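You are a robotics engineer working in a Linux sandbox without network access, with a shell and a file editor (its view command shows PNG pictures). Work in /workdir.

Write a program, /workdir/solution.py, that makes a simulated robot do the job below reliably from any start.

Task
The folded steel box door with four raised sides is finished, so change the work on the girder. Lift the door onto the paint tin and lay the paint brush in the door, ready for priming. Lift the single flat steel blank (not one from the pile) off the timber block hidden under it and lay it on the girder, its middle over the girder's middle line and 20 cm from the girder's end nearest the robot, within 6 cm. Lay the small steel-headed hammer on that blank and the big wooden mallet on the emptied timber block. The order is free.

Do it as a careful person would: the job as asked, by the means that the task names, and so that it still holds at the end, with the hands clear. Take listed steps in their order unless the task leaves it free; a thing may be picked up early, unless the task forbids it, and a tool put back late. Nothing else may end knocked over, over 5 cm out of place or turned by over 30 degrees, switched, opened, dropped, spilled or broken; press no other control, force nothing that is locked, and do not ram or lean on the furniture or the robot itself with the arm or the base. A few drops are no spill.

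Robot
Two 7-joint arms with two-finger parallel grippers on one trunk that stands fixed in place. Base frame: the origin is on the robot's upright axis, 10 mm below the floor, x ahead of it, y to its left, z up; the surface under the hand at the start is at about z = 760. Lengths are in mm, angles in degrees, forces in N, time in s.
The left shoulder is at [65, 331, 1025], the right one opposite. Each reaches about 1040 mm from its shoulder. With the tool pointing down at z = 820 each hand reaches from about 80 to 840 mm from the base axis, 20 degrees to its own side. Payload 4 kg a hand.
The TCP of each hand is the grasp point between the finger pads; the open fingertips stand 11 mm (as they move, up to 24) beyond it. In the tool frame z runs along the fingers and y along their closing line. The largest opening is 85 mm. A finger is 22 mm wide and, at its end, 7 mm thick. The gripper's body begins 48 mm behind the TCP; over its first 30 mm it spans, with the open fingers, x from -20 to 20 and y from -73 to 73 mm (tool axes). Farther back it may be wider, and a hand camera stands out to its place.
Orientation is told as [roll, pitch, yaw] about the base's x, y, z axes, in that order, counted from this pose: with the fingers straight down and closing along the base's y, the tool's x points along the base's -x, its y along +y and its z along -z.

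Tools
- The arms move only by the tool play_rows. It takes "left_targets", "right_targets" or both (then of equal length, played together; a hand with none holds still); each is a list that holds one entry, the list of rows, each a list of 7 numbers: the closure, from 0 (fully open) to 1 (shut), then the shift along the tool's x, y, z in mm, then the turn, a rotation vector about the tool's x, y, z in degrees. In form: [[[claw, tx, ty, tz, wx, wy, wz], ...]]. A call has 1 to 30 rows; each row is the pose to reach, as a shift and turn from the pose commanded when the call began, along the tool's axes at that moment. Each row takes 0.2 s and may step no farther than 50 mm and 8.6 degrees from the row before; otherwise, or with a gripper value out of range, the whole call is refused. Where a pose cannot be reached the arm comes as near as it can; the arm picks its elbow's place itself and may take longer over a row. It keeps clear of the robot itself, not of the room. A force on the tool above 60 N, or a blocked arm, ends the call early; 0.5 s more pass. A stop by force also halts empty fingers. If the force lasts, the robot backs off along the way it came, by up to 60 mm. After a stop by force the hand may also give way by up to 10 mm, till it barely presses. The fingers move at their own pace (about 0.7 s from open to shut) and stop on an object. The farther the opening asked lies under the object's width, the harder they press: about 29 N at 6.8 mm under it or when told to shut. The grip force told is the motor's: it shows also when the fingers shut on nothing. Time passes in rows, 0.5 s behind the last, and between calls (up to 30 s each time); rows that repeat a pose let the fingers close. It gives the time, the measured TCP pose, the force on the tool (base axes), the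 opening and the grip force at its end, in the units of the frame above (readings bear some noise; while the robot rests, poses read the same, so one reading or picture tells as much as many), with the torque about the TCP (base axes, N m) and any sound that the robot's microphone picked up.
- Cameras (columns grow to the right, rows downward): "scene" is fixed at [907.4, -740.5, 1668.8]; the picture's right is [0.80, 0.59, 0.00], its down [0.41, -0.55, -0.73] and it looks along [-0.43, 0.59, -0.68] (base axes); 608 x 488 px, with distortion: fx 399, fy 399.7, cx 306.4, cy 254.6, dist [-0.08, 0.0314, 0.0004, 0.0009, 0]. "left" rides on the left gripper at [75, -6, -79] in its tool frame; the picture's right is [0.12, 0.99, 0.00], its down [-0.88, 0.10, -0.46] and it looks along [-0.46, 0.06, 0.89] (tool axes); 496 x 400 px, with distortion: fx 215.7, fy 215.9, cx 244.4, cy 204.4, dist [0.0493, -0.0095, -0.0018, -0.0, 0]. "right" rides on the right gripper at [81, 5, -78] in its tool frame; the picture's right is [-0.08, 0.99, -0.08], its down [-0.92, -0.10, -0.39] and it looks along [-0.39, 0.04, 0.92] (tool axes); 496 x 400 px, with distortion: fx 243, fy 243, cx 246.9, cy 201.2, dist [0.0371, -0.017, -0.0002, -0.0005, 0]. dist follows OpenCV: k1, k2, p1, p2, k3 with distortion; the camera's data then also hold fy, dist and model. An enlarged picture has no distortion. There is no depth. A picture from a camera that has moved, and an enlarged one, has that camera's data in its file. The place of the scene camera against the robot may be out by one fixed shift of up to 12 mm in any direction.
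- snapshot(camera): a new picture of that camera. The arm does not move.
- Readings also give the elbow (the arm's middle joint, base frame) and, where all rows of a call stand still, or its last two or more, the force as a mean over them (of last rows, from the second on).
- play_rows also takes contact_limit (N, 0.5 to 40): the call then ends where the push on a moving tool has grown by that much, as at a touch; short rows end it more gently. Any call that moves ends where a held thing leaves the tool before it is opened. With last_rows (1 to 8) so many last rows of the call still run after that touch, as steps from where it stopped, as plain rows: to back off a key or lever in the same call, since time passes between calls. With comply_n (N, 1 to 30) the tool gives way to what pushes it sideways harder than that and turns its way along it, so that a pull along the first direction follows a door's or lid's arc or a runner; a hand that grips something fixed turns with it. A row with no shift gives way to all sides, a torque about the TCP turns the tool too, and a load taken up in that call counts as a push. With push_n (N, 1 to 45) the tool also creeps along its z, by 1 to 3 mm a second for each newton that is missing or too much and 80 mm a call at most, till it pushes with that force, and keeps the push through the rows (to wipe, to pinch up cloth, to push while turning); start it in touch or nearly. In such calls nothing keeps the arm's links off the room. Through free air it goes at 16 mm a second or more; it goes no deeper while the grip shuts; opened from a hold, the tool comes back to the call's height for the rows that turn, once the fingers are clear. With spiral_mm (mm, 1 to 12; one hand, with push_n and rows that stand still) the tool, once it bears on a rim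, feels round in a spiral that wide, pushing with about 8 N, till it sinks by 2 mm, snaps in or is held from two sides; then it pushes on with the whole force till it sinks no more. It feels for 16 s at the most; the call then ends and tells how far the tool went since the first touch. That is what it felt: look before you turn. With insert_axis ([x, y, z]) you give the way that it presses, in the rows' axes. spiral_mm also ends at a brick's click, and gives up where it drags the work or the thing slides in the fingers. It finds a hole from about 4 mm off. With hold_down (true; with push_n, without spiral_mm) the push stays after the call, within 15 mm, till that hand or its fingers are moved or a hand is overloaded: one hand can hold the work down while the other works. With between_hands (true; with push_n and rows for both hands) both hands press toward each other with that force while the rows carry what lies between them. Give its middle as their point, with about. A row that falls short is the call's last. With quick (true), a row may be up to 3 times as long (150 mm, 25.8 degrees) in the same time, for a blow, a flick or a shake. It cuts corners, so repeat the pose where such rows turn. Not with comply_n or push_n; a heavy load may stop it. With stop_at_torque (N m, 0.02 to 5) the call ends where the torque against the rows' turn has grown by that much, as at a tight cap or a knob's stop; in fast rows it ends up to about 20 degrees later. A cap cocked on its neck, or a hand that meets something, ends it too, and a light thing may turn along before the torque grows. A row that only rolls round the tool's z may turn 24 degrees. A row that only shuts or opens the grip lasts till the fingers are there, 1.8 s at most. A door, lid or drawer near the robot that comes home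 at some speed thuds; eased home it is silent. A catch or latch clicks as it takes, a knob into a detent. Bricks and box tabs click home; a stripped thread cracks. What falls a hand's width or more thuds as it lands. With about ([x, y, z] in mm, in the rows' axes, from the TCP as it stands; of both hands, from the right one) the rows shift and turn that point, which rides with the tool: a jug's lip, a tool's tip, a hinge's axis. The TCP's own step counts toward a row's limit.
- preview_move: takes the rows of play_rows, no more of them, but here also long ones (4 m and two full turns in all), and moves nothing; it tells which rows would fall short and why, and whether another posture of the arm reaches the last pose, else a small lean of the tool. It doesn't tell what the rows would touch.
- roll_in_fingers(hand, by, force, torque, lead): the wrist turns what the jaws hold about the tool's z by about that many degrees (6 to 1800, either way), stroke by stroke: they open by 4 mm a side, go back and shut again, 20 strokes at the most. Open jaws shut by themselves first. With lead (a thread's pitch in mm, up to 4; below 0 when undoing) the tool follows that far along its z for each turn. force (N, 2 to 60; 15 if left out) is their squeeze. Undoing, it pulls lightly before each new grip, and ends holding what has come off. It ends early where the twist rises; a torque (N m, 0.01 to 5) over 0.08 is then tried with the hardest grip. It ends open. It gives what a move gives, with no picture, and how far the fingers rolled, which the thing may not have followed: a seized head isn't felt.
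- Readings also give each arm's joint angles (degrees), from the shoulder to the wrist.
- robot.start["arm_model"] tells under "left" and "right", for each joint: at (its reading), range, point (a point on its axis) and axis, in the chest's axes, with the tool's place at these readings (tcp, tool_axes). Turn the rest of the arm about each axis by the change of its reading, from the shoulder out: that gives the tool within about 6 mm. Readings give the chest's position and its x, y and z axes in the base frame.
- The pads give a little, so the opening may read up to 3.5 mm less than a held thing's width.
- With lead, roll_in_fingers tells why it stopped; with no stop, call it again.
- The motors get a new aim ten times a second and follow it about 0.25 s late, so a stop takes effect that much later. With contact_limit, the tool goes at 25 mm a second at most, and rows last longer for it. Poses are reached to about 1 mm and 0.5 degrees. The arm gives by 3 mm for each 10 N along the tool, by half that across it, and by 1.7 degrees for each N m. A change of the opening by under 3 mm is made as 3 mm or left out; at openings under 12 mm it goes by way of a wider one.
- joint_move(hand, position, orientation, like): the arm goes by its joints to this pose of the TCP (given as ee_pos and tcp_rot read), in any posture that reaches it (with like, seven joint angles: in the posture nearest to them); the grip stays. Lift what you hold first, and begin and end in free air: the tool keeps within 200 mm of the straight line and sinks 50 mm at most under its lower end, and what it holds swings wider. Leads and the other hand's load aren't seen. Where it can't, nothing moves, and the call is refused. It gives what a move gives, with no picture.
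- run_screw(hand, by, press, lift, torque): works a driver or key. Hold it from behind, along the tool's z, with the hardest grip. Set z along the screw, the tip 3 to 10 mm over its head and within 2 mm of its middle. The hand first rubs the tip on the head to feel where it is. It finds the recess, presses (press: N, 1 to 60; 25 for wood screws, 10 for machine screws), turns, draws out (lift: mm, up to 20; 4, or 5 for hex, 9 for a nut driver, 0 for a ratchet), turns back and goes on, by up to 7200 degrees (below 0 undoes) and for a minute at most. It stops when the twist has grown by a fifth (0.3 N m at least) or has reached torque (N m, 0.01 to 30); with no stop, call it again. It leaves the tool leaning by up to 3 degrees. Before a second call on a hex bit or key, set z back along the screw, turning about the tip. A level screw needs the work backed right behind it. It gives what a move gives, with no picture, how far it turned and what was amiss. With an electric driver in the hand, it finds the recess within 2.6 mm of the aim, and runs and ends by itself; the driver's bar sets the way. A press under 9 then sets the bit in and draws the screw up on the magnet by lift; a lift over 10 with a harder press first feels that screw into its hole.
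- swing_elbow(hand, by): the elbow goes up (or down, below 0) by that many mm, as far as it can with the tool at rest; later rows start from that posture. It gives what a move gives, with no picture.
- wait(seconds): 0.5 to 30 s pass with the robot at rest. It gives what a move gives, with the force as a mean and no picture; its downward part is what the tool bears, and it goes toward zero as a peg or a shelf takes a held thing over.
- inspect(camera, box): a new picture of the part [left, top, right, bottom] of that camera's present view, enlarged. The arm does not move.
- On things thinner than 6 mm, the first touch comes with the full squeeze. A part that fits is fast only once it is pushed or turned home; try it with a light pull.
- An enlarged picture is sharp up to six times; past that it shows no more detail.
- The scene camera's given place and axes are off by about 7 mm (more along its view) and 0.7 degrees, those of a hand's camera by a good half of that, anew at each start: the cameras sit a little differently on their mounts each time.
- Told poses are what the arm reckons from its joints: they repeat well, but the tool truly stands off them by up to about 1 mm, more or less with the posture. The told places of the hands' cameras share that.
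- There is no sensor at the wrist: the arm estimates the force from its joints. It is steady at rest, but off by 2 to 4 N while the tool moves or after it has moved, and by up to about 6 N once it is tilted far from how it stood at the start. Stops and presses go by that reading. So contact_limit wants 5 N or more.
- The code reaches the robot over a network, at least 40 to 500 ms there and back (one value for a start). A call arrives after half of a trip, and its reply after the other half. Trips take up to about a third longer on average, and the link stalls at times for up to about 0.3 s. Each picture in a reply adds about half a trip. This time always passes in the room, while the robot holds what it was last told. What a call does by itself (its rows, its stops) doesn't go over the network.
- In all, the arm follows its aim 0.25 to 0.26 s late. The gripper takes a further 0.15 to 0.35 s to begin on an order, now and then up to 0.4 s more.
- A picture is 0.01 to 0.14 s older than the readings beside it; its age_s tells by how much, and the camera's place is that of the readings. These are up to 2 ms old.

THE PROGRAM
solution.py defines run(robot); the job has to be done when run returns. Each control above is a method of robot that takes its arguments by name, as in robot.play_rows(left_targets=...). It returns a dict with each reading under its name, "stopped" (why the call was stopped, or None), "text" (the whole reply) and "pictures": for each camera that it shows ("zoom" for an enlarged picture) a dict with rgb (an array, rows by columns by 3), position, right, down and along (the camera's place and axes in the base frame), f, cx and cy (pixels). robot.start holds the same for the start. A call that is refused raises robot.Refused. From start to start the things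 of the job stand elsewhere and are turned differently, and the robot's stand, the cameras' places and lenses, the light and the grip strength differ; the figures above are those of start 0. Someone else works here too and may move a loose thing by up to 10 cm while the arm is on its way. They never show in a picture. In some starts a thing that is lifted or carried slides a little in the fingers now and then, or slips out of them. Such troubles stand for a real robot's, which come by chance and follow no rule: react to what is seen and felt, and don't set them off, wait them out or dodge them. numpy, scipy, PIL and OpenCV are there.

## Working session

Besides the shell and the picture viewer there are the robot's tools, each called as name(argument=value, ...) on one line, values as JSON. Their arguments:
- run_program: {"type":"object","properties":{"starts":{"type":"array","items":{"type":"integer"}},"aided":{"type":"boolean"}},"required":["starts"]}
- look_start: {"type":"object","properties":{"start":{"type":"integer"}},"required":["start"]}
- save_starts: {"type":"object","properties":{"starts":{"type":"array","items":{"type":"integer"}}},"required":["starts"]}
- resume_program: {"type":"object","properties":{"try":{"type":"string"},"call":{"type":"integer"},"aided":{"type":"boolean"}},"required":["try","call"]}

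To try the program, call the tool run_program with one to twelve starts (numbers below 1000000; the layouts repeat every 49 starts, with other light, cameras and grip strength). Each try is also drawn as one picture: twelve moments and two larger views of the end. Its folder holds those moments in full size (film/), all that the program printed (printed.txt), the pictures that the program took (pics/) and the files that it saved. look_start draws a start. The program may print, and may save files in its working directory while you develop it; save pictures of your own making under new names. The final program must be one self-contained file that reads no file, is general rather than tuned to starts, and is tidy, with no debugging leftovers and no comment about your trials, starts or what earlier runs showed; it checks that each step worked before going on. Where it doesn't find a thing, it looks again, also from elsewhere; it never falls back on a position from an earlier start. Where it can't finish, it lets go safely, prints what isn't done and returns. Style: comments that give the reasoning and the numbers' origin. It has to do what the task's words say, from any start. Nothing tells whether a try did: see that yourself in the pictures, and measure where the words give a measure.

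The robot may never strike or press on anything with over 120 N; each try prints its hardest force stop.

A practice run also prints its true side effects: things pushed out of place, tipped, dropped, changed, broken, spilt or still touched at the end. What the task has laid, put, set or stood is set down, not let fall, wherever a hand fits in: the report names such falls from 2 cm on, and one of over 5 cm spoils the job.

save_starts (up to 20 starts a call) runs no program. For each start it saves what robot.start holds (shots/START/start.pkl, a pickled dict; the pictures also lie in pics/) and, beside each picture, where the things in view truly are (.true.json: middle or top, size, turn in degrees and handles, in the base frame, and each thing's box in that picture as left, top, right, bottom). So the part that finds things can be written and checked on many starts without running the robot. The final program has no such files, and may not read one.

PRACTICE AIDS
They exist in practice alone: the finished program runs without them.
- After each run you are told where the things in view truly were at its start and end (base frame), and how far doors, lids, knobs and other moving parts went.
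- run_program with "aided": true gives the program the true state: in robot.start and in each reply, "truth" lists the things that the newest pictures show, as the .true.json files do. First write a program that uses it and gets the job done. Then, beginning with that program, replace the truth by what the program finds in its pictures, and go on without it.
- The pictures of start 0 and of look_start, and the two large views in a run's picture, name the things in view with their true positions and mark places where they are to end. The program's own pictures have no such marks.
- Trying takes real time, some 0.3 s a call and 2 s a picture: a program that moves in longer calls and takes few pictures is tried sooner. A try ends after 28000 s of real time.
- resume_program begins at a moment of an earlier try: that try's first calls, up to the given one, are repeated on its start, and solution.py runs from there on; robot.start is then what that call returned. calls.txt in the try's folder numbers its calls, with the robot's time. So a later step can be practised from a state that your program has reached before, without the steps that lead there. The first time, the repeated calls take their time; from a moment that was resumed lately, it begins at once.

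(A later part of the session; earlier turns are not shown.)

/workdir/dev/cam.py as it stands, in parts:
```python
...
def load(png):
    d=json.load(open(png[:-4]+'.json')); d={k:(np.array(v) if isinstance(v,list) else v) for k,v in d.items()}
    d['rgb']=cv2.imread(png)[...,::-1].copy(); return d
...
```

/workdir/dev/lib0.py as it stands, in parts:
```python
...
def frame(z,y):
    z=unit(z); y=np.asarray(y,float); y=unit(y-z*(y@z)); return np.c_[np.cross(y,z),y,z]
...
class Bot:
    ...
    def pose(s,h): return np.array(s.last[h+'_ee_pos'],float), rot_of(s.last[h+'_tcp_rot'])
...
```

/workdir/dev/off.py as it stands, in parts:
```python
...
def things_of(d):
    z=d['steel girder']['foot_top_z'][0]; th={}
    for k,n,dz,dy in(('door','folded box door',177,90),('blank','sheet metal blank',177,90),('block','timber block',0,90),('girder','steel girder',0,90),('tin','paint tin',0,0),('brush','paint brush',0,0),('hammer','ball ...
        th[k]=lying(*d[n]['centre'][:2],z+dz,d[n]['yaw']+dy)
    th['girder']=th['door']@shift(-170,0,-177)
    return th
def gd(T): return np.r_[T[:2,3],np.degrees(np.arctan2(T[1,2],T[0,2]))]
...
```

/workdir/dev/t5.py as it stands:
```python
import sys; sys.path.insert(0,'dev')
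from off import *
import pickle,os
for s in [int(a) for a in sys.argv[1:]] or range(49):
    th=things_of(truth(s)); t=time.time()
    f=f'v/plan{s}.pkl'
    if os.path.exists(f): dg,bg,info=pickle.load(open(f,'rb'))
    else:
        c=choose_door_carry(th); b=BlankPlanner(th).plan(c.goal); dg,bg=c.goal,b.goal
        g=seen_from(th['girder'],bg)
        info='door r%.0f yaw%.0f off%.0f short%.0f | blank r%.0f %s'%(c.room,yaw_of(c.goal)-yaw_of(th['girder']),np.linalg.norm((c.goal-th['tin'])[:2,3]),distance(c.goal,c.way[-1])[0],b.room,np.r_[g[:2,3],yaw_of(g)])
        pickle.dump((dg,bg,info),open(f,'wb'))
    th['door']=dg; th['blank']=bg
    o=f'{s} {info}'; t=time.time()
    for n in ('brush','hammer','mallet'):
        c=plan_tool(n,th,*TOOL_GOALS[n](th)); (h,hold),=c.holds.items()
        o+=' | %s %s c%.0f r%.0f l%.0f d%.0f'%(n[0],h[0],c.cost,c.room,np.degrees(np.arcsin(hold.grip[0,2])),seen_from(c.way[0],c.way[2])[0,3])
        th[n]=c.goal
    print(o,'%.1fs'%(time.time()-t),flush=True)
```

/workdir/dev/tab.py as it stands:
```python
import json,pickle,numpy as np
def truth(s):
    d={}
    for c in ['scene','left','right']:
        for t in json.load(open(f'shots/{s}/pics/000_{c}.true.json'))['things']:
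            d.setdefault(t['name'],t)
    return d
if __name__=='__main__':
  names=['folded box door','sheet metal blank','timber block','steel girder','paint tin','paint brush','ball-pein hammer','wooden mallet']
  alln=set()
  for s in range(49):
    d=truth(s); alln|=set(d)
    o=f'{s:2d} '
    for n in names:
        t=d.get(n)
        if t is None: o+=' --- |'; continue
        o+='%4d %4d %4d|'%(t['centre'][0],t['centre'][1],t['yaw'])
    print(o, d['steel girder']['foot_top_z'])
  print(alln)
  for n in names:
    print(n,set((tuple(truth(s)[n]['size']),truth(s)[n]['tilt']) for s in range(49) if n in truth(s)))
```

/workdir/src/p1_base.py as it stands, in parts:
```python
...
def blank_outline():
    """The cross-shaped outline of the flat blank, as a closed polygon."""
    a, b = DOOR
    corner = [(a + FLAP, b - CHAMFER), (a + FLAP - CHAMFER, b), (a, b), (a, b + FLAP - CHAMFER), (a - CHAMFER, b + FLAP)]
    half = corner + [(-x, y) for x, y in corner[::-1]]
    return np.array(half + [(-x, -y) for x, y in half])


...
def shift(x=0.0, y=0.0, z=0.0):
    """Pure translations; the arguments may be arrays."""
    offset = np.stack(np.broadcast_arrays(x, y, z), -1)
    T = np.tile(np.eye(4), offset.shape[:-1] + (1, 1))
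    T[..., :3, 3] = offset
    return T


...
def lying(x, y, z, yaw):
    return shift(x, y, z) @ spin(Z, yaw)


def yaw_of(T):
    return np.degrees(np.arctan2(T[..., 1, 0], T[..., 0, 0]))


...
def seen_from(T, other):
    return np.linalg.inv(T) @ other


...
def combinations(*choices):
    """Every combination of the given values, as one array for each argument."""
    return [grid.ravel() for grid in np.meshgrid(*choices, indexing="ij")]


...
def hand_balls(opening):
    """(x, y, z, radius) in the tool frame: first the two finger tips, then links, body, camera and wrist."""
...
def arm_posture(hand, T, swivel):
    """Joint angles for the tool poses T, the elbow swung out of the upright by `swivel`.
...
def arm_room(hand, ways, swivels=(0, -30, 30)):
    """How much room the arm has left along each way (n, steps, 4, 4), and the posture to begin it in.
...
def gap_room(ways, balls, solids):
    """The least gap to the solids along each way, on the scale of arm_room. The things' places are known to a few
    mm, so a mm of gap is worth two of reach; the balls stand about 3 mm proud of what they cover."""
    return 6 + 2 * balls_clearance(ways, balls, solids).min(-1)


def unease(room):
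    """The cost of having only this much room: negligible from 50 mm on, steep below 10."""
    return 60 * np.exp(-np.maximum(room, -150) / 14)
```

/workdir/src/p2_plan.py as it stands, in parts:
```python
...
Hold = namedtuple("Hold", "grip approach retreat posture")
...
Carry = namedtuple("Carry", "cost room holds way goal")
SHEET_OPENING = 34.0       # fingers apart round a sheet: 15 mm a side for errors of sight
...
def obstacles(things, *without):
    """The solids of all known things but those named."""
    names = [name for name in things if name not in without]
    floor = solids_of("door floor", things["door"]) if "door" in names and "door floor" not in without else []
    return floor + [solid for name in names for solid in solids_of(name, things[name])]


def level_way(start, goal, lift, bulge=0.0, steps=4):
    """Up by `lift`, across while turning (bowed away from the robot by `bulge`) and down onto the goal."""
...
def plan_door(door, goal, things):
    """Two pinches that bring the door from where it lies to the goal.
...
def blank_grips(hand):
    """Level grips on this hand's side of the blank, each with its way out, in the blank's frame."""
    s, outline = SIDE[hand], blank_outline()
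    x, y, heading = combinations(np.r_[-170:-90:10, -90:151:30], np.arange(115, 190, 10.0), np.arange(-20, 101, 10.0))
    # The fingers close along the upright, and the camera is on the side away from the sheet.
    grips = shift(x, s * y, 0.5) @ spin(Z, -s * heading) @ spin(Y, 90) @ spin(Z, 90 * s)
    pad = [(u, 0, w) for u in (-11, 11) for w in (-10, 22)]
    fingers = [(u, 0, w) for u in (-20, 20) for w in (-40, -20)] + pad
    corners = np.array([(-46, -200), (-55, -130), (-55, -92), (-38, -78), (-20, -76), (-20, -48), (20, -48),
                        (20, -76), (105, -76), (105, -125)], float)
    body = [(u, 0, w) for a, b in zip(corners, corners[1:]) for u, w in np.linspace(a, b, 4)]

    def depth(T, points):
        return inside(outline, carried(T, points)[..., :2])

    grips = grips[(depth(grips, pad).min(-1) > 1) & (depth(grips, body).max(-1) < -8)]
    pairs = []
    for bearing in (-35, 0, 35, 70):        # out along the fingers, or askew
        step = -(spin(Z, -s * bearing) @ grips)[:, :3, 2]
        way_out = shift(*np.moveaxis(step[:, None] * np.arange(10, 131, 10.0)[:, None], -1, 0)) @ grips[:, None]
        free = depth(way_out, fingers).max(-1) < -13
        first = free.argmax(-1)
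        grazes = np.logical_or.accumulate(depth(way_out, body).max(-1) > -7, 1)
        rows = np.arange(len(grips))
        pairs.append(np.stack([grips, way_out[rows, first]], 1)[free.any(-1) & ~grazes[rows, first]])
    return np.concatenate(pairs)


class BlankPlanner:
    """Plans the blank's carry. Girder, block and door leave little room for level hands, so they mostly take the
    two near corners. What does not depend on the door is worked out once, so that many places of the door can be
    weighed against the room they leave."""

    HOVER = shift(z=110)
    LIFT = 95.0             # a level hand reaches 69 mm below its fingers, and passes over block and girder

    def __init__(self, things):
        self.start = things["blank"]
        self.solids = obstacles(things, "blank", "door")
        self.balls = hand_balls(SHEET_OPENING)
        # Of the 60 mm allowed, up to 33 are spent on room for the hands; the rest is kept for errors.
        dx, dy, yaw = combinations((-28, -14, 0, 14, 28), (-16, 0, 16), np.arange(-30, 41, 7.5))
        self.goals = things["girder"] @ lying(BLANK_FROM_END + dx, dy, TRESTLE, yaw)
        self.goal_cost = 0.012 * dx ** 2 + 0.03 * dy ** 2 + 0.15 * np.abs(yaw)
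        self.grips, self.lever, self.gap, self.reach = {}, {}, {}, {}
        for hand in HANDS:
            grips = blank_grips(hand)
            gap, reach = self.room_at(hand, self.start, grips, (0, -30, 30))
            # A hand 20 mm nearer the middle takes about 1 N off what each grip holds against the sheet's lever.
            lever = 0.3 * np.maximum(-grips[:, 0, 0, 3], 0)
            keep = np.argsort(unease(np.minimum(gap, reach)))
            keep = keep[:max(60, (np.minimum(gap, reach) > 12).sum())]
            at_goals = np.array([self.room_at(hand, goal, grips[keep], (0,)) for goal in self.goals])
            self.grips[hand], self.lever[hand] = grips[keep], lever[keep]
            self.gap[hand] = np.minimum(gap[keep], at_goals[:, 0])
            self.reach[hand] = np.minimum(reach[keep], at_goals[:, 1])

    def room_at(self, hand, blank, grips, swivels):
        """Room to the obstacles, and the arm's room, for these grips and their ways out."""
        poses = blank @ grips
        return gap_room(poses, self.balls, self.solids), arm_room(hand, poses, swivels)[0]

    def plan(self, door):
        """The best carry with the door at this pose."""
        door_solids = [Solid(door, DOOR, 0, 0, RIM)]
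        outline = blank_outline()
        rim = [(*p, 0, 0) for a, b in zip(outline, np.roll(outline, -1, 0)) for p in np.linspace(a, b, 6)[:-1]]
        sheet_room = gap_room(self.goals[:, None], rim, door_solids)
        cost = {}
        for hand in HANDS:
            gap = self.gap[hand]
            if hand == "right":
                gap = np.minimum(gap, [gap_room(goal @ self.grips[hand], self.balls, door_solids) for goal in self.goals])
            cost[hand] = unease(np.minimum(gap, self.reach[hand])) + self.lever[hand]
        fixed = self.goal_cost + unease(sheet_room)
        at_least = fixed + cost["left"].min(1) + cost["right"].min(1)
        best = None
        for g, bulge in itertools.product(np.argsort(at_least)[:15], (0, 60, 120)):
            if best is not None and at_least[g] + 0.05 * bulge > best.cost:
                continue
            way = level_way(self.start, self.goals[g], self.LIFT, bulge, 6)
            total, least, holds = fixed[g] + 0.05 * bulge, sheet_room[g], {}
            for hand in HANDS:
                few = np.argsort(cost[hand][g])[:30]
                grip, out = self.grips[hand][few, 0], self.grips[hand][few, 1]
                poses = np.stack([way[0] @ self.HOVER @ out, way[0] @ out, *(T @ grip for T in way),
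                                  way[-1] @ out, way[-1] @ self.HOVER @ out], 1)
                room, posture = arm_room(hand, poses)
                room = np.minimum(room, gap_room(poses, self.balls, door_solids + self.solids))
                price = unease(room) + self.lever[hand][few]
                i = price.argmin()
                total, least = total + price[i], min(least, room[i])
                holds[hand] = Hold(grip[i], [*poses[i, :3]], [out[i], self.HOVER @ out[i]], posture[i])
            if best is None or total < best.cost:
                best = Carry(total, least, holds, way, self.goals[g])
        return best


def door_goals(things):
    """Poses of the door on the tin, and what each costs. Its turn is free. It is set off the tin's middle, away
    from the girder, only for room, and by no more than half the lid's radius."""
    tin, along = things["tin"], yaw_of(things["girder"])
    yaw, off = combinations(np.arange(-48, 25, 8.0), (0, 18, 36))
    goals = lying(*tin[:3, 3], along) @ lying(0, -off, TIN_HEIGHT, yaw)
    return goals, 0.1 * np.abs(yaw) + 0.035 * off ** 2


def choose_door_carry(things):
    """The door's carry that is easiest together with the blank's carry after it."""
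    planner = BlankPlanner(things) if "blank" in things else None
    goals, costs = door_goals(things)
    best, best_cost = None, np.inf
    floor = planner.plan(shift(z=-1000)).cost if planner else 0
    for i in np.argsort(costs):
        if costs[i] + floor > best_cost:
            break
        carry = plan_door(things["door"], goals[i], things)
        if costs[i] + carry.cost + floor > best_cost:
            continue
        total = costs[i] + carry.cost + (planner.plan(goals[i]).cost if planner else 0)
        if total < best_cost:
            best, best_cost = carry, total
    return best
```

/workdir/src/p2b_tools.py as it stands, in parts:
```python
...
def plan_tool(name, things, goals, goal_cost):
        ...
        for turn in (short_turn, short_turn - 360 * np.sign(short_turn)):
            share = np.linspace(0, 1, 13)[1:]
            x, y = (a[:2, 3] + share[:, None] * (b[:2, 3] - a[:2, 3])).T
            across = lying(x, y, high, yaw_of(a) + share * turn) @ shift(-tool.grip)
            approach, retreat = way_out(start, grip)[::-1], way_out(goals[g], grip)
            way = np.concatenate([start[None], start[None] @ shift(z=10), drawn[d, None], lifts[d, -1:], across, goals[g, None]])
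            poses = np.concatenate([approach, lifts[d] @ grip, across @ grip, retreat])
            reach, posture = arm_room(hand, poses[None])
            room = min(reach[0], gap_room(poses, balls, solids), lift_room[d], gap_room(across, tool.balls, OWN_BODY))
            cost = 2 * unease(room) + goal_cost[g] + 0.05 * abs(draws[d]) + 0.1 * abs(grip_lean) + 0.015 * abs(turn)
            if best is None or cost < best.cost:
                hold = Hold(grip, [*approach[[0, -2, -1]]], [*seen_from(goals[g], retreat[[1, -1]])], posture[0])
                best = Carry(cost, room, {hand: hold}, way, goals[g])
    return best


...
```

```bash
cd /workdir; python - <<'EOF'
p='src/p2_plan.py'; s=open(p).read()
s=s.replace("""    HOVER = shift(z=110)
    LIFT = 95.0             # a level hand reaches 69 mm below its fingers, and passes over block and girder
""","""    HOVER = shift(z=150)
    # (lift, bulge). A level hand reaches 69 mm below its fingers and has to pass over block, girder and door. A
    # higher or more bowed way keeps the wrists from coming too near their shoulders.
    WAYS = ((100, 0), (130, 0), (130, 60), (130, 120), (200, 120), (200, 180))
""")
s=s.replace("""        for g, bulge in itertools.product(np.argsort(at_least)[:15], (0, 60, 120)):
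            if best is not None and at_least[g] + 0.05 * bulge > best.cost:
                continue
            way = level_way(self.start, self.goals[g], self.LIFT, bulge, 6)
            total, least, holds = fixed[g] + 0.05 * bulge, sheet_room[g], {}
""","""        for g, (lift, bulge) in itertools.product(np.argsort(at_least)[:20], self.WAYS):
            detour = 0.04 * (lift - 100 + bulge)
            if best is not None and at_least[g] + detour > best.cost:
                continue
            way = level_way(self.start, self.goals[g], lift, bulge, 6)
            total, least, holds = fixed[g] + detour, sheet_room[g], {}
""")
open(p,'w').write(s)
p='src/p2b_tools.py'; s=open(p).read()
s=s.replace("""            room = min(reach[0], gap_room(poses, balls, solids), lift_room[d], gap_room(across, tool.balls, OWN_BODY))
""","""            # What the tool is laid on is no obstacle, so the last of the way is judged 20 mm higher.
            poses[-len(retreat):, 2, 3] += 20
            room = min(reach[0], gap_room(poses, balls, solids), lift_room[d], gap_room(across, tool.balls, OWN_BODY))
""")
open(p,'w').write(s)
EOF
rm v/plan*.pkl; export OMP_NUM_THREADS=1 OPENBLAS_NUM_THREADS=1; (python dev/t5.py $(seq 0 2 48) > v/a.txt 2>&1 &) ; time python dev/t5.py $(seq 1 2 47) > v/b.txt 2>&1; sleep 25; sort -n v/a.txt v/b.txt
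```

```text
0 door r51 yaw-16 off0 short0 | blank r25 [200. -16.   0.] | b r c6 r61 l-34 d0 | h l c6 r61 l-34 d0 | m l c2 r69 l0 d0 0.6s
1 door r35 yaw-32 off0 short100 | blank r52 [200.   0.   0.] | b r c7 r60 l-45 d0 | h l c8 r61 l-34 d40 | m l c4 r71 l22 d0 0.5s
2 door r56 yaw-8 off0 short0 | blank r25 [228.  -0.  -7.] | b r c5 r59 l-22 d0 | h r c39 r22 l45 d-40 | m l c3 r62 l0 d0 0.4s
3 door r53 yaw-24 off0 short0 | blank r20 [200.   0.   0.] | b r c5 r59 l22 d-0 | h r c24 r32 l-22 d-40 | m l c7 r70 l45 d0 0.6s
4 door r40 yaw-24 off0 short25 | blank r33 [200.   0.   8.] | b r c5 r61 l-34 d0 | h r c5 r59 l-22 d0 | m l c7 r42 l0 d-0 0.7s
5 door r24 yaw-24 off0 short0 | blank r17 [214.  16. -15.] | b r c9 r52 l-34 d40 | h r c4 r57 l-11 d-0 | m l c2 r66 l0 d0 0.4s
6 door r51 yaw16 off0 short0 | blank r22 [200.   0.   0.] | b r c8 r40 l0 d-0 | h l c6 r59 l-22 d0 | m l c3 r59 l0 d-0 0.9s
7 door r37 yaw-32 off0 short75 | blank r28 [186.  -0.   7.] | b r c5 r59 l22 d0 | h r c8 r61 l-45 d0 | m l c2 r59 l0 d-0 0.9s
8 door r53 yaw-8 off0 short0 | blank r19 [214.   0.   0.] | b r c5 r61 l34 d0 | h r c93 r5 l-11 d-0 | m l c2 r69 l0 d0 0.4s
9 door r35 yaw-24 off0 short50 | blank r25 [200.   0.  15.] | b r c6 r61 l34 d-0 | h r c284 r-12 l-22 d-40 | m l c6 r57 l11 d0 0.5s
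10 door r52 yaw-24 off0 short0 | blank r30 [200.  -0.   7.] | b r c206 r-7 l45 d-40 | h l c64 r13 l22 d-40 | m l c3 r69 l11 d0 0.7s
11 door r51 yaw-24 off0 short0 | blank r14 [228.  -0. -15.] | b r c4 r57 l11 d0 | h r c8 r54 l-22 d-0 | m l c8 r49 l34 d-0 0.6s
12 door r29 yaw-32 off0 short100 | blank r38 [200.  -0.  23.] | b r c6 r61 l-45 d0 | h r c26 r27 l-22 d40 | m l c5 r71 l22 d0 0.4s
13 door r51 yaw-32 off0 short0 | blank r37 [200.   0.   0.] | b r c4 r57 l11 d0 | h r c6 r59 l-22 d0 | m l c12 r37 l0 d40 0.8s
14 door r54 yaw-8 off0 short0 | blank r26 [186.   0.  -0.] | b r c16 r34 l-34 d0 | h l c13 r40 l-34 d40 | m l c3 r69 l11 d0 0.5s
15 door r52 yaw0 off0 short0 | blank r29 [200. -16.  -7.] | b r c14 r35 l-22 d40 | h r c133 r-1 l-45 d40 | m l c3 r69 l11 d0 0.7s
16 door r46 yaw-24 off0 short0 | blank r17 [200.  -0. -30.] | b r c25 r25 l22 d-40 | h l c67 r12 l45 d-40 | m l c20 r26 l0 d0 0.8s
17 door r70 yaw-8 off0 short0 | blank r17 [200. -16.  -7.] | b r c5 r57 l11 d-40 | h l c4 r53 l0 d0 | m l c3 r69 l11 d0 0.5s
18 door r55 yaw-16 off0 short0 | blank r0 [228.  16. -15.] | b r c3 r53 l0 d0 | h r c6 r59 l-22 d0 | m l c6 r73 l34 d0 1.0s
19 door r53 yaw8 off18 short0 | blank r11 [200.  -0.  -0.] | b r c3 r53 l0 d0 | h r c59 r16 l45 d-80 | m l c4 r51 l0 d0 0.7s
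20 door r50 yaw-8 off0 short0 | blank r9 [214.  16.  -8.] | b r c3 r53 l0 d0 | h r c10 r55 l-45 d40 | m l c2 r69 l0 d-0 0.7s
21 door r28 yaw-32 off0 short25 | blank r23 [200.   0.   0.] | b r c7 r51 l22 d-0 | h r c20 r35 l-11 d40 | m l c3 r69 l11 d-0 0.4s
22 door r38 yaw-24 off0 short25 | blank r9 [214.  16. -15.] | b r c9 r51 l45 d0 | h r c30 r26 l-11 d-0 | m l c2 r69 l0 d0 0.4s
23 door r36 yaw-32 off0 short0 | blank r20 [200.   0.   7.] | b r c4 r59 l22 d0 | h r c7 r61 l-34 d0 | m l c90 r5 l0 d80 0.5s
24 door r42 yaw-24 off0 short0 | blank r18 [214.   0.   0.] | b r c5 r59 l-22 d-0 | h l c6 r61 l-34 d0 | m l c1435 r-35 l0 d0 0.7s
25 door r23 yaw-32 off0 short25 | blank r30 [200.  -0. -15.] | b r c6 r59 l22 d0 | h r c5 r59 l-22 d0 | m l c4 r52 l0 d-0 0.6s
26 door r30 yaw-32 off0 short0 | blank r31 [200.  -0.  -0.] | b r c5 r57 l11 d0 | h r c2772 r-44 l11 d0 | m l c3 r64 l11 d0 0.6s
27 door r51 yaw-8 off0 short0 | blank r38 [200.   0.  -0.] | b r c9 r42 l-11 d40 | h r c8 r51 l-34 d0 | m l c11 r34 l0 d0 0.7s
28 door r26 yaw-32 off0 short100 | blank r26 [200. -16.  30.] | b r c4 r59 l22 d0 | h r c7 r56 l-11 d-0 | m l c3 r63 l0 d0 0.6s
29 door r53 yaw0 off18 short0 | blank r15 [200. -16.  -8.] | b r c62 r10 l-34 d0 | h r c200 r-6 l34 d-0 | m l c11 r34 l0 d0 0.7s
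30 door r80 yaw-8 off0 short0 | blank r10 [200. -16.  -7.] | b r c3 r53 l0 d0 | h l c667 r-24 l0 d-0 | m l c3 r69 l11 d0 0.9s
31 door r54 yaw0 off0 short0 | blank r31 [200.   0.   0.] | b r c3 r53 l0 d0 | h l c36 r20 l-45 d40 | m l c3 r69 l11 d0 1.3s
32 door r52 yaw16 off0 short0 | blank r14 [200.   0.  -0.] | b r c3 r53 l0 d0 | h r c94 r7 l45 d-80 | m l c3 r62 l0 d0 0.8s
33 door r24 yaw-32 off0 short25 | blank r32 [200.   0.  15.] | b r c4 r56 l11 d0 | h r c5 r59 l-22 d0 | m l c17 r48 l11 d130 0.5s
34 door r22 yaw-32 off0 short25 | blank r36 [214.   0. -15.] | b r c7 r52 l22 d-40 | h r c7 r55 l-11 d0 | m l c13 r36 l11 d40 0.4s
35 door r51 yaw-40 off18 short0 | blank r16 [200.  -0.   8.] | b r c3 r57 l-11 d0 | h r c279 r-11 l11 d-80 | m l c5 r73 l34 d-0 0.8s
36 door r52 yaw-40 off0 short0 | blank r36 [200.  -0.   8.] | b r c4 r59 l-22 d0 | h r c48 r16 l-11 d0 | m l c4 r68 l11 d0 0.5s
37 door r56 yaw-8 off0 short0 | blank r9 [214.  16. -23.] | b r c95 r5 l-22 d-130 | h r c400 r-16 l45 d-40 | m l c4 r55 l0 d-0 0.8s
38 door r41 yaw-24 off0 short0 | blank r13 [228.   0. -15.] | b r c7 r59 l-22 d0 | h r c6 r59 l-22 d-0 | m l c6 r68 l34 d0 0.5s
39 door r50 yaw-32 off0 short0 | blank r35 [200.  -0.   7.] | b r c6 r61 l-34 d0 | h l c479 r-19 l22 d-40 | m l c3 r69 l11 d0 0.6s
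40 door r49 yaw-32 off0 short0 | blank r36 [200.  -0.  -0.] | b r c6 r54 l-11 d40 | h r c8 r50 l-22 d-0 | m l c41 r19 l11 d130 0.6s
41 door r53 yaw-8 off0 short0 | blank r35 [200.   0.  -0.] | b r c5 r59 l22 d0 | h r c8 r59 l-45 d-0 | m l c3 r69 l11 d-0 0.6s
42 door r54 yaw-16 off18 short0 | blank r4 [172.  16. -15.] | b r c9 r46 l22 d-40 | h r c15 r37 l11 d-40 | m l c8 r40 l0 d0 0.5s
43 door r53 yaw-40 off0 short0 | blank r1 [214.   0.  -8.] | b r c5 r53 l0 d-40 | h l c519 r-20 l45 d-40 | m l c2 r69 l0 d0 0.8s
44 door r54 yaw-24 off0 short0 | blank r16 [200.   0.   7.] | b r c5 r61 l-34 d-0 | h l c9 r46 l-11 d40 | m l c7 r73 l45 d0 0.7s
45 door r30 yaw-32 off0 short50 | blank r7 [214.   0. -23.] | b r c5 r59 l-22 d0 | h r c6 r59 l-22 d-0 | m l c7 r57 l34 d0 0.6s
46 door r54 yaw-40 off0 short0 | blank r29 [200. -16.   0.] | b r c5 r57 l11 d-40 | h l c47 r16 l-11 d130 | m l c5 r72 l34 d0 1.0s
47 door r52 yaw0 off0 short0 | blank r35 [200.  -0.  -0.] | b r c3 r57 l11 d0 | h r c8 r61 l-45 d0 | m l c4 r71 l22 d0 0.7s
48 door r37 yaw-8 off0 short50 | blank r38 [186.  16.  15.] | b r c9 r44 l34 d0 | h r c5 r48 l0 d0 | m l c2 r69 l0 d0 0.5s
real	5m22.033s
user	5m9.494s
sys	0m9.059s
```

```bash
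cd /workdir; cat > dev/t7.py <<'EOF'
import sys; sys.path.insert(0,'dev')
from off import *
import pickle
for s in [int(a) for a in sys.argv[1:]]:
    th=things_of(truth(s)); dg,bg,info=pickle.load(open(f'v/plan{s}.pkl','rb')); th['door']=dg
    P=BlankPlanner(th); ds=[Solid(dg,DOOR,0,0,RIM)]
    print(s,info)
    R={}
    for h in HANDS:
        G=P.grips[h]
        gap=np.minimum(P.gap[h],[gap_room(goal@G,P.balls,ds) for goal in P.goals])
        R[h]=np.minimum(gap,P.reach[h]); 
    m=np.minimum(R['left'].max(1),R['right'].max(1))
    for g in np.argsort(-m)[:1]:
        gg=seen_from(th['girder'],P.goals[g]); print(np.r_[gg[:2,3],yaw_of(gg)],m[g])
        for h in HANDS:
            i=R[h][g].argmax(); grip,out=P.grips[h][i]
            way=level_way(P.start,P.goals[g],130,120,6)
            poses=np.stack([way[0]@P.HOVER@out,way[0]@out,*(T@grip for T in way),way[-1]@out,way[-1]@P.HOVER@out])
            q,w,e=arm_posture(h,poses,0)
            print(h,gd(grip),gd(out),'span',np.linalg.norm(w,axis=-1),'room',arm_room(h,poses[None])[0],gap_room(poses[None],P.balls,ds+P.solids))
            print(q.T[[0,4,5,6]])
EOF
export OMP_NUM_THREADS=1; python dev/t7.py 18 43 45; python - <<'EOF'
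import pickle
d=pickle.load(open('/workdir/shots/0/start.pkl','rb'))
for h in ('left','right'):
    print([ (j['range']) for j in d['arm_model'][h]['joints']] if 'joints' in d['arm_model'][h] else d['arm_model'][h])
EOF
```

```text
18 door r55 yaw-16 off0 short0 | blank r0 [228.  16. -15.]
[228.  -0.  -0.] 22.631427304778736
left [-170.  115.  -50.] [-257.  138.  -50.] span [442. 449. 455. 447. 441. 447. 446. 428. 393. 350. 360. 281. 270.] room [27.] [27.]
[[ -75.  -75.  -63.  -63.  -49.  -37.  -27.  -19.  -11.   -2.   -2.   -8.   -8.]
 [ -58.  -54.  -66.  -68.  -80.  -91.  -99. -107. -115. -125. -126. -118. -119.]
 [ 109.   98.   96.  102.   95.   90.   85.   81.   80.   80.   91.   99.   85.]
 [  63.   79.   76.   62.   61.   60.   60.   63.   69.   76.   92.  107.   81.]]
right [-140. -175.    0.] [-157. -222.    0.] span [497. 503. 551. 544. 506. 480. 453. 413. 357. 292. 305. 269. 258.] room [15.] [38.]
[[ 80.  80.  79.  79.  68.  58.  49.  42.  37.  31.  31.  24.  24.]
 [ 96.  97.  98.  97. 106. 116. 125. 133. 140. 147. 146. 152. 154.]
 [ 85.  87.  85.  84.  78.  73.  71.  72.  76.  82. 101. 110.  83.]
 [129. 112. 120. 133. 126. 121. 115. 109. 102.  95.  82.  80.  94.]]
43 door r53 yaw-40 off0 short0 | blank r1 [214.   0.  -8.]
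[228. -16.  -8.] 12.98825699306262
left [-170.  115.  -40.] [-270.  124.  -40.] span [429. 438. 450. 439. 429. 435. 437. 423. 390. 350. 363. 280. 265.] room [22.] [13.]
[[ -83.  -83.  -70.  -70.  -55.  -43.  -33.  -25.  -18.  -10.  -10.  -19.  -19.]
 [ -59.  -55.  -69.  -71.  -82.  -92. -100. -106. -113. -120. -121. -110. -112.]
 [ 106.   96.   95.  100.   94.   89.   85.   82.   81.   82.   91.   98.   87.]
 [  65.   81.   78.   64.   63.   63.   63.   65.   70.   76.   92.  110.   83.]]
right [-140. -175.   10.] [-209. -187.   10.] span [523. 531. 548. 539. 505. 480. 453. 413. 356. 290. 306. 261. 244.] room [-21.] [29.]
[[ 87.  87.  80.  80.  70.  60.  53.  47.  44.  41.  41.  52.  52.]
 [ 98. 100. 106. 104. 112. 121. 128. 133. 137. 139. 138. 125. 128.]
 [ 83.  85.  81.  78.  74.  71.  71.  73.  77.  85. 101. 106.  87.]
 [131. 116. 118. 130. 124. 118. 113. 108. 102.  95.  80.  68.  93.]]
45 door r30 yaw-32 off0 short50 | blank r7 [214.   0. -23.]
[214.  16.  23.] 40.46845182541772
left [-140.  175.    0.] [-210.  175.    0.] span [300. 314. 317. 300. 240. 215. 215. 226. 251. 299. 316. 313. 299.] room [-28.] [60.]
[[ -93.  -93.  -79.  -79.  -58.  -31.   -5.   19.   42.   60.   60.   74.   74.]
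 [ -85.  -85.  -99.  -99. -124. -154.  176.  148.  122.   99.   99.   86.   86.]
 [  91.   89.   92.   89.   91.   96.   97.   94.   90.   89.   92.   89.   91.]
 [  78.  103.  103.   82.   91.   93.   90.   88.   90.   98.   77.   76.  102.]]
right [-160. -125.   50.] [-205. -179.   50.] span [373. 385. 445. 434. 404. 407. 422. 431. 429. 427. 439. 432. 422.] room [37.] [53.]
[[  77.   77.   73.   73.   55.   37.   23.   11.    1.  -10.  -10.  -19.  -19.]
 [ 149.  151.  155.  153.  177. -160. -141. -125. -112.  -99. -100.  -91.  -90.]
 [  71.   89.   79.   66.   67.   68.   70.   74.   80.   86.   88.   90.   90.]
 [ 101.   91.   95.  102.   91.   82.   74.   68.   65.   64.   79.   80.   62.]]
{'at': [81.48, -14.58, 57.57, 78.25, 12.99, 109.23, 159.57], 'range': [[-175.0, 175.0], [-126.0, 126.0], [-175.0, 175.0], [2.0, 145.0], [-175.0, 175.0], [-117.0, 117.0], [-175.0, 175.0]], 'point': [[60.0, 330.0, -128.4], [65.3, 330.8, 0.0], [63.8, 384.1, 203.6], [53.3, 430.8, 408.6], [235.2, 356.5, 478.5], [328.8, 321.4, 513.4], [328.7, 321.2, 346.0]], 'axis': [[0.0, 0.0, -1.0], [0.989, 0.1482, 0.0], [-0.0373, 0.2489, 0.9678], [0.4094, 0.8873, -0.2125], [0.8849, -0.3294, 0.3292], [0.349, 0.9371, -0.0003], [-0.0002, -0.0003, -1.0]], 'slides': [False, False, False, False, False, False, False], 'tcp': [328.7, 321.2, 203.9], 'tool_axes': [[-1.0, -0.0001, 0.0002], [-0.0001, 1.0, -0.0003], [-0.0002, -0.0003, -1.0]]}
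{'at': [45.08, 18.53, 0.11, 72.88, -0.03, 88.58, 135.03], 'range': [[-175.0, 175.0], [-126.0, 126.0], [-175.0, 175.0], [2.0, 145.0], [-175.0, 175.0], [-117.0, 117.0], [-175.0, 175.0]], 'point': [[60.0, -330.0, -128.4], [63.8, -333.8, 0.0], [115.5, -291.0, 199.5], [158.2, -239.1, 398.9], [301.1, -87.3, 393.8], [375.9, -12.4, 391.2], [375.8, -12.2, 223.8]], 'axis': [[0.0, 0.0, 1.0], [-0.7081, 0.7062, 0.0], [-0.2244, -0.225, -0.9482], [-0.7068, 0.7075, -0.0006], [-0.7072, -0.7065, 0.0245], [-0.7068, 0.7075, -0.0001], [-0.0002, 0.0, 1.0]], 'slides': [False, False, False, False, False, False, False], 'tcp': [375.9, -12.2, 81.7], 'tool_axes': [[-1.0, -0.0001, -0.0002], [-0.0001, 1.0, 0.0], [0.0002, 0.0, -1.0]]}
```

```bash
cd /workdir; python - <<'EOF'
p='src/p2_plan.py'; s=open(p).read()
i=s.index("class BlankPlanner:"); j=s.index("def door_goals")
s=s[:i]+'''class BlankPlanner:
    """Plans the blank's carry. Girder, block and door leave little room for level hands, so they mostly take the
    two near corners. What does not depend on the door is worked out once, so that many places of the door can be
    weighed against the room they leave."""

    # (lift, bulge). A level hand reaches 69 mm below its fingers and has to pass over block, girder and door. A
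    # higher or more bowed way keeps the wrists from coming too near their shoulders.
    WAYS = ((100, 0), (130, 0), (130, 60), (130, 120), (200, 120), (200, 180))

    def __init__(self, things):
        self.start = things["blank"]
        self.solids = obstacles(things, "blank", "door")
        self.balls = hand_balls(SHEET_OPENING)
        # Of the 60 mm allowed, up to 33 are spent on room for the hands; the rest is kept for errors.
        dx, dy, yaw = combinations((-28, -14, 0, 14, 28), (-16, 0, 16), np.arange(-30, 41, 7.5))
        self.goals = things["girder"] @ lying(BLANK_FROM_END + dx, dy, TRESTLE, yaw)
        self.goal_cost = 0.012 * dx ** 2 + 0.03 * dy ** 2 + 0.15 * np.abs(yaw)
        self.grips, self.lever, self.room = {}, {}, {}
        for hand in HANDS:
            grips = blank_grips(hand)
            at_start = self.room_at(hand, self.start, grips, (0, -30, 30))
            keep = np.argsort(-at_start)[:max(60, (at_start > 12).sum())]
            grips, rooms = grips[keep], []
            for goal in self.goals:
                halfway = [level_way(self.start, goal, *way, 2)[2] @ grips[:, :1, :, :] for way in self.WAYS[::5]]
                between_ends = np.max([arm_room(hand, poses, (0,))[0] for poses in halfway], 0)
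                rooms.append(np.min([at_start[keep], between_ends, self.room_at(hand, goal, grips, (0,))], 0))
            self.grips[hand], self.room[hand] = grips, np.array(rooms)
            # A hand 20 mm nearer the middle takes about 1 N off what each grip holds against the sheet's lever.
            self.lever[hand] = 0.3 * np.maximum(-grips[:, 0, 0, 3], 0)

    def room_at(self, hand, blank, grips, swivels):
        """The room of each grip, its way out and its way up."""
        poses = blank @ grips
        return np.minimum(gap_room(poses, self.balls, self.solids), arm_room(hand, poses, swivels)[0])

    def estimate(self, door):
        """For each goal: the cost that does not depend on the grips, and the least cost of each grip."""
        solids, outline = [Solid(door, DOOR, 0, 0, RIM)], blank_outline()
        rim = [(*p, 0, 0) for a, b in zip(outline, np.roll(outline, -1, 0)) for p in np.linspace(a, b, 6)[:-1]]
        beside_door = [gap_room(goal @ self.grips["right"][:, :2], self.balls, solids) for goal in self.goals]
        room = dict(self.room, right=np.minimum(self.room["right"], beside_door))
        fixed = self.goal_cost + unease(gap_room(self.goals[:, None], rim, solids))
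        return fixed, {hand: unease(room[hand]) + self.lever[hand] for hand in HANDS}

    def least_cost(self, door):
        fixed, cost = self.estimate(door)
        return (fixed + cost["left"].min(1) + cost["right"].min(1)).min()

    def plan(self, door):
        """The best carry with the door at this pose."""
        fixed, cost = self.estimate(door)
        at_least = fixed + cost["left"].min(1) + cost["right"].min(1)
        solids = self.solids + [Solid(door, DOOR, 0, 0, RIM)]
        best = None
        for g, (lift, bulge) in itertools.product(np.argsort(at_least)[:40], self.WAYS):
            detour = 0.04 * (lift - 100 + bulge)
            if best is not None and at_least[g] + detour > best.cost:
                continue
            way = level_way(self.start, self.goals[g], lift, bulge, 6)
            total, least, holds = fixed[g] + detour, np.inf, {}
            for hand in HANDS:
                few = np.argsort(cost[hand][g])[:30]
                grip, out, up = np.moveaxis(self.grips[hand][few], 1, 0)
                hover = shift(z=60) @ up
                poses = np.stack([way[0] @ hover, way[0] @ up, way[0] @ out, *(T @ grip for T in way),
                                  way[-1] @ out, way[-1] @ up, way[-1] @ hover], 1)
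                room, posture = arm_room(hand, poses)
                room = np.minimum(room, gap_room(poses, self.balls, solids))
                price = unease(room) + self.lever[hand][few]
                i = price.argmin()
                total, least = total + price[i], min(least, room[i])
                holds[hand] = Hold(grip[i], [*poses[i, [0, 2, 3]]], [out[i], hover[i]], posture[i])
            if best is None or total < best.cost:
                best = Carry(total, least, holds, way, self.goals[g])
        return best


'''+s[j:]
s=s.replace("""    return np.concatenate(pairs)
""","""    pairs = np.concatenate(pairs)
    return np.concatenate([pairs, shift(z=90) @ pairs[:, 1:]], 1)
""").replace('''each with its way out, in the blank's frame."""''','''each with a pose clear of the sheet and one above that."""''')
i=s.index("def choose_door_carry")
s=s[:i]+'''def choose_door_carry(things):
    """The door's carry that is easiest together with the blank's carry after it."""
    planner = BlankPlanner(things) if "blank" in things else None
    goals, costs = door_goals(things)
    best, best_cost = None, np.inf
    floor = planner.least_cost(shift(z=-1000)) if planner else 0
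    for i in np.argsort(costs):
        if costs[i] + floor > best_cost:
            break
        total = costs[i] + (planner.least_cost(goals[i]) if planner else 0)
        if total < best_cost:
            carry = plan_door(things["door"], goals[i], things)
            if total + carry.cost < best_cost:
                best, best_cost = carry, total + carry.cost
    return best
'''
open(p,'w').write(s)
EOF
rm v/plan*.pkl; export OMP_NUM_THREADS=1 OPENBLAS_NUM_THREADS=1; python dev/off.py 18 43 & python dev/off.py 45 42; wait
```

```text
18 9s door c12 r55 yaw-16 off0 short0 [-105.   55.] [90. 25.] | blank c123 r0 [228.  16. -15.] [ 30. 175. -60.] [-130. -175.   10.]
45 11s door c41 r30 yaw-32 off0 short50 [-120.   45.] [120.  25.] | blank c101 r7 [214.   0. -23.] [  0. 175. -60.] [-130. -175.   20.]
43 7s door c10 r50 yaw0 off0 short0 [-30.  45.] [30. 15.] | blank c177 r-10 [200.   0. -23.] [  0. 175. -60.] [-130. -175.   10.]
42 5s door c8 r54 yaw-16 off18 short0 [-45.  45.] [30.  0.] | blank c123 r4 [172.  16. -15.] [ 90. 175. -70.] [-150. -155.   80.]
```

```bash
cd /workdir; sed -i 's/self.lever\[hand\] = 0.3 \*/self.lever[hand] = 0.1 */' src/p2_plan.py; export OMP_NUM_THREADS=1 OPENBLAS_NUM_THREADS=1; (python dev/t5.py $(seq 0 2 48) > v/a.txt 2>&1 &) ; time python dev/t5.py $(seq 1 2 47) > v/b.txt 2>&1; sleep 20; sort -n v/a.txt v/b.txt | cut -d'|' -f1,2,4
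```

```text
0 door r51 yaw-16 off0 short0 | blank r26 [214. -16.   0.] | h l c6 r61 l-34 d0 
1 door r35 yaw-32 off0 short100 | blank r52 [200.   0.   0.] | h l c8 r61 l-34 d40 
2 door r56 yaw-8 off0 short0 | blank r23 [228.  -0.  -7.] | h r c39 r22 l45 d-40 
3 door r53 yaw-24 off0 short0 | blank r22 [200.   0.   0.] | h r c24 r32 l-22 d-40 
4 door r40 yaw-24 off0 short25 | blank r37 [200.   0.  -0.] | h r c5 r59 l-22 d0 
5 door r24 yaw-24 off0 short0 | blank r38 [200.   0.  23.] | h r c7 r49 l-11 d40 
6 door r54 yaw0 off0 short0 | blank r23 [214.   0.   0.] | h l c6 r59 l-22 d0 
7 door r37 yaw-32 off0 short75 | blank r32 [200.  -0.  15.] | h r c8 r61 l-45 d0 
8 door r53 yaw-8 off0 short0 | blank r19 [214.   0.   0.] | h r c93 r5 l-11 d-0 
9 door r35 yaw-24 off0 short50 | blank r38 [200.   0.   8.] | h r c284 r-12 l-22 d-40 
10 door r52 yaw-24 off0 short0 | blank r37 [200.  -0.   0.] | h l c64 r13 l22 d-40 
11 door r54 yaw-8 off0 short0 | blank r17 [214.  -0. -22.] | h r c12 r49 l-11 d-0 
12 door r29 yaw-32 off0 short100 | blank r37 [200.  -0.   0.] | h r c29 r27 l-22 d40 
13 door r52 yaw-16 off0 short0 | blank r34 [200.   0.   0.] | h r c6 r59 l-22 d0 
14 door r29 yaw0 off0 short0 | blank r39 [200.   0.  -0.] | h r c13 r47 l-11 d0 
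15 door r52 yaw0 off0 short0 | blank r29 [200. -16.  -7.] | h r c133 r-1 l-45 d40 
16 door r45 yaw-16 off0 short0 | blank r11 [200.  -0. -30.] | h l c48 r18 l45 d-40 
17 door r70 yaw-8 off0 short0 | blank r17 [200. -16.  -7.] | h l c4 r53 l0 d0 
18 door r48 yaw-40 off0 short0 | blank r24 [214. -16.  -0.] | h r c5 r59 l-22 d0 
19 door r53 yaw8 off18 short0 | blank r8 [200.  -0.  -0.] | h r c59 r16 l45 d-80 
20 door r50 yaw-8 off0 short0 | blank r9 [214.  16.  -8.] | h r c10 r55 l-45 d40 
21 door r28 yaw-32 off0 short25 | blank r40 [200.   0.   0.] | h r c20 r35 l-11 d40 
22 door r38 yaw-24 off0 short25 | blank r26 [200.   0.  15.] | h r c19 r36 l-11 d-0 
23 door r33 yaw-48 off0 short0 | blank r20 [200.   0.   7.] | h r c7 r61 l-34 d0 
24 door r42 yaw-24 off0 short0 | blank r18 [214.   0.   0.] | h l c6 r61 l-34 d0 
25 door r23 yaw-32 off0 short25 | blank r30 [200.  -0. -15.] | h r c5 r59 l-22 d0 
26 door r30 yaw-32 off0 short0 | blank r31 [200.  -0.  -0.] | h r c2772 r-44 l11 d0 
27 door r51 yaw-8 off0 short0 | blank r41 [214.   0.  -0.] | h r c8 r51 l-34 d0 
28 door r26 yaw-32 off0 short100 | blank r42 [200.  -0.  15.] | h r c7 r57 l-11 d-0 
29 door r45 yaw24 off18 short0 | blank r17 [200.   0.  -0.] | h l c407 r-17 l-22 d-0 
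30 door r53 yaw24 off18 short0 | blank r17 [228.  16.  -0.] | h l c480 r-19 l-34 d40 
31 door r54 yaw0 off0 short0 | blank r31 [200.   0.   0.] | h l c36 r20 l-45 d40 
32 door r53 yaw-48 off18 short0 | blank r21 [214.   0.  -0.] | h r c94 r7 l45 d-40 
33 door r24 yaw-32 off0 short25 | blank r38 [200.   0.  -0.] | h r c5 r59 l-22 d0 
34 door r22 yaw-32 off0 short25 | blank r39 [214.   0. -15.] | h r c7 r55 l-11 d0 
35 door r51 yaw-40 off18 short0 | blank r12 [200.  -0.   8.] | h r c279 r-11 l11 d-80 
36 door r57 yaw-8 off0 short0 | blank r40 [200.  -0.  -0.] | h l c1129 r-31 l11 d-40 
37 door r56 yaw-8 off0 short0 | blank r9 [214.  16. -23.] | h r c400 r-16 l45 d-40 
38 door r41 yaw-24 off0 short0 | blank r13 [228.   0. -15.] | h r c6 r59 l-22 d-0 
39 door r44 yaw-16 off0 short0 | blank r39 [200.  -0.   0.] | h l c479 r-19 l22 d-40 
40 door r40 yaw0 off0 short0 | blank r36 [200.  -0.  -0.] | h r c43 r19 l-34 d-130 
41 door r53 yaw-8 off0 short0 | blank r32 [200.   0.  -0.] | h r c8 r59 l-45 d-0 
42 door r54 yaw-16 off18 short0 | blank r4 [172.  16. -15.] | h r c15 r37 l11 d-40 
43 door r53 yaw-40 off0 short0 | blank r1 [214.   0.  -8.] | h l c519 r-20 l45 d-40 
44 door r54 yaw-24 off0 short0 | blank r16 [200.   0.   7.] | h l c9 r46 l-11 d40 
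45 door r30 yaw-32 off0 short50 | blank r27 [200.   0.  23.] | h r c6 r59 l-22 d-0 
46 door r52 yaw-8 off0 short0 | blank r19 [200.   0.   0.] | h l c62 r13 l-11 d180 
47 door r52 yaw0 off0 short0 | blank r40 [200.  -0.  -0.] | h r c8 r61 l-45 d0 
48 door r25 yaw-16 off0 short25 | blank r41 [200.  16.  15.] | h r c6 r48 l0 d0 
real	5m29.497s
user	5m13.346s
sys	0m10.177s
```

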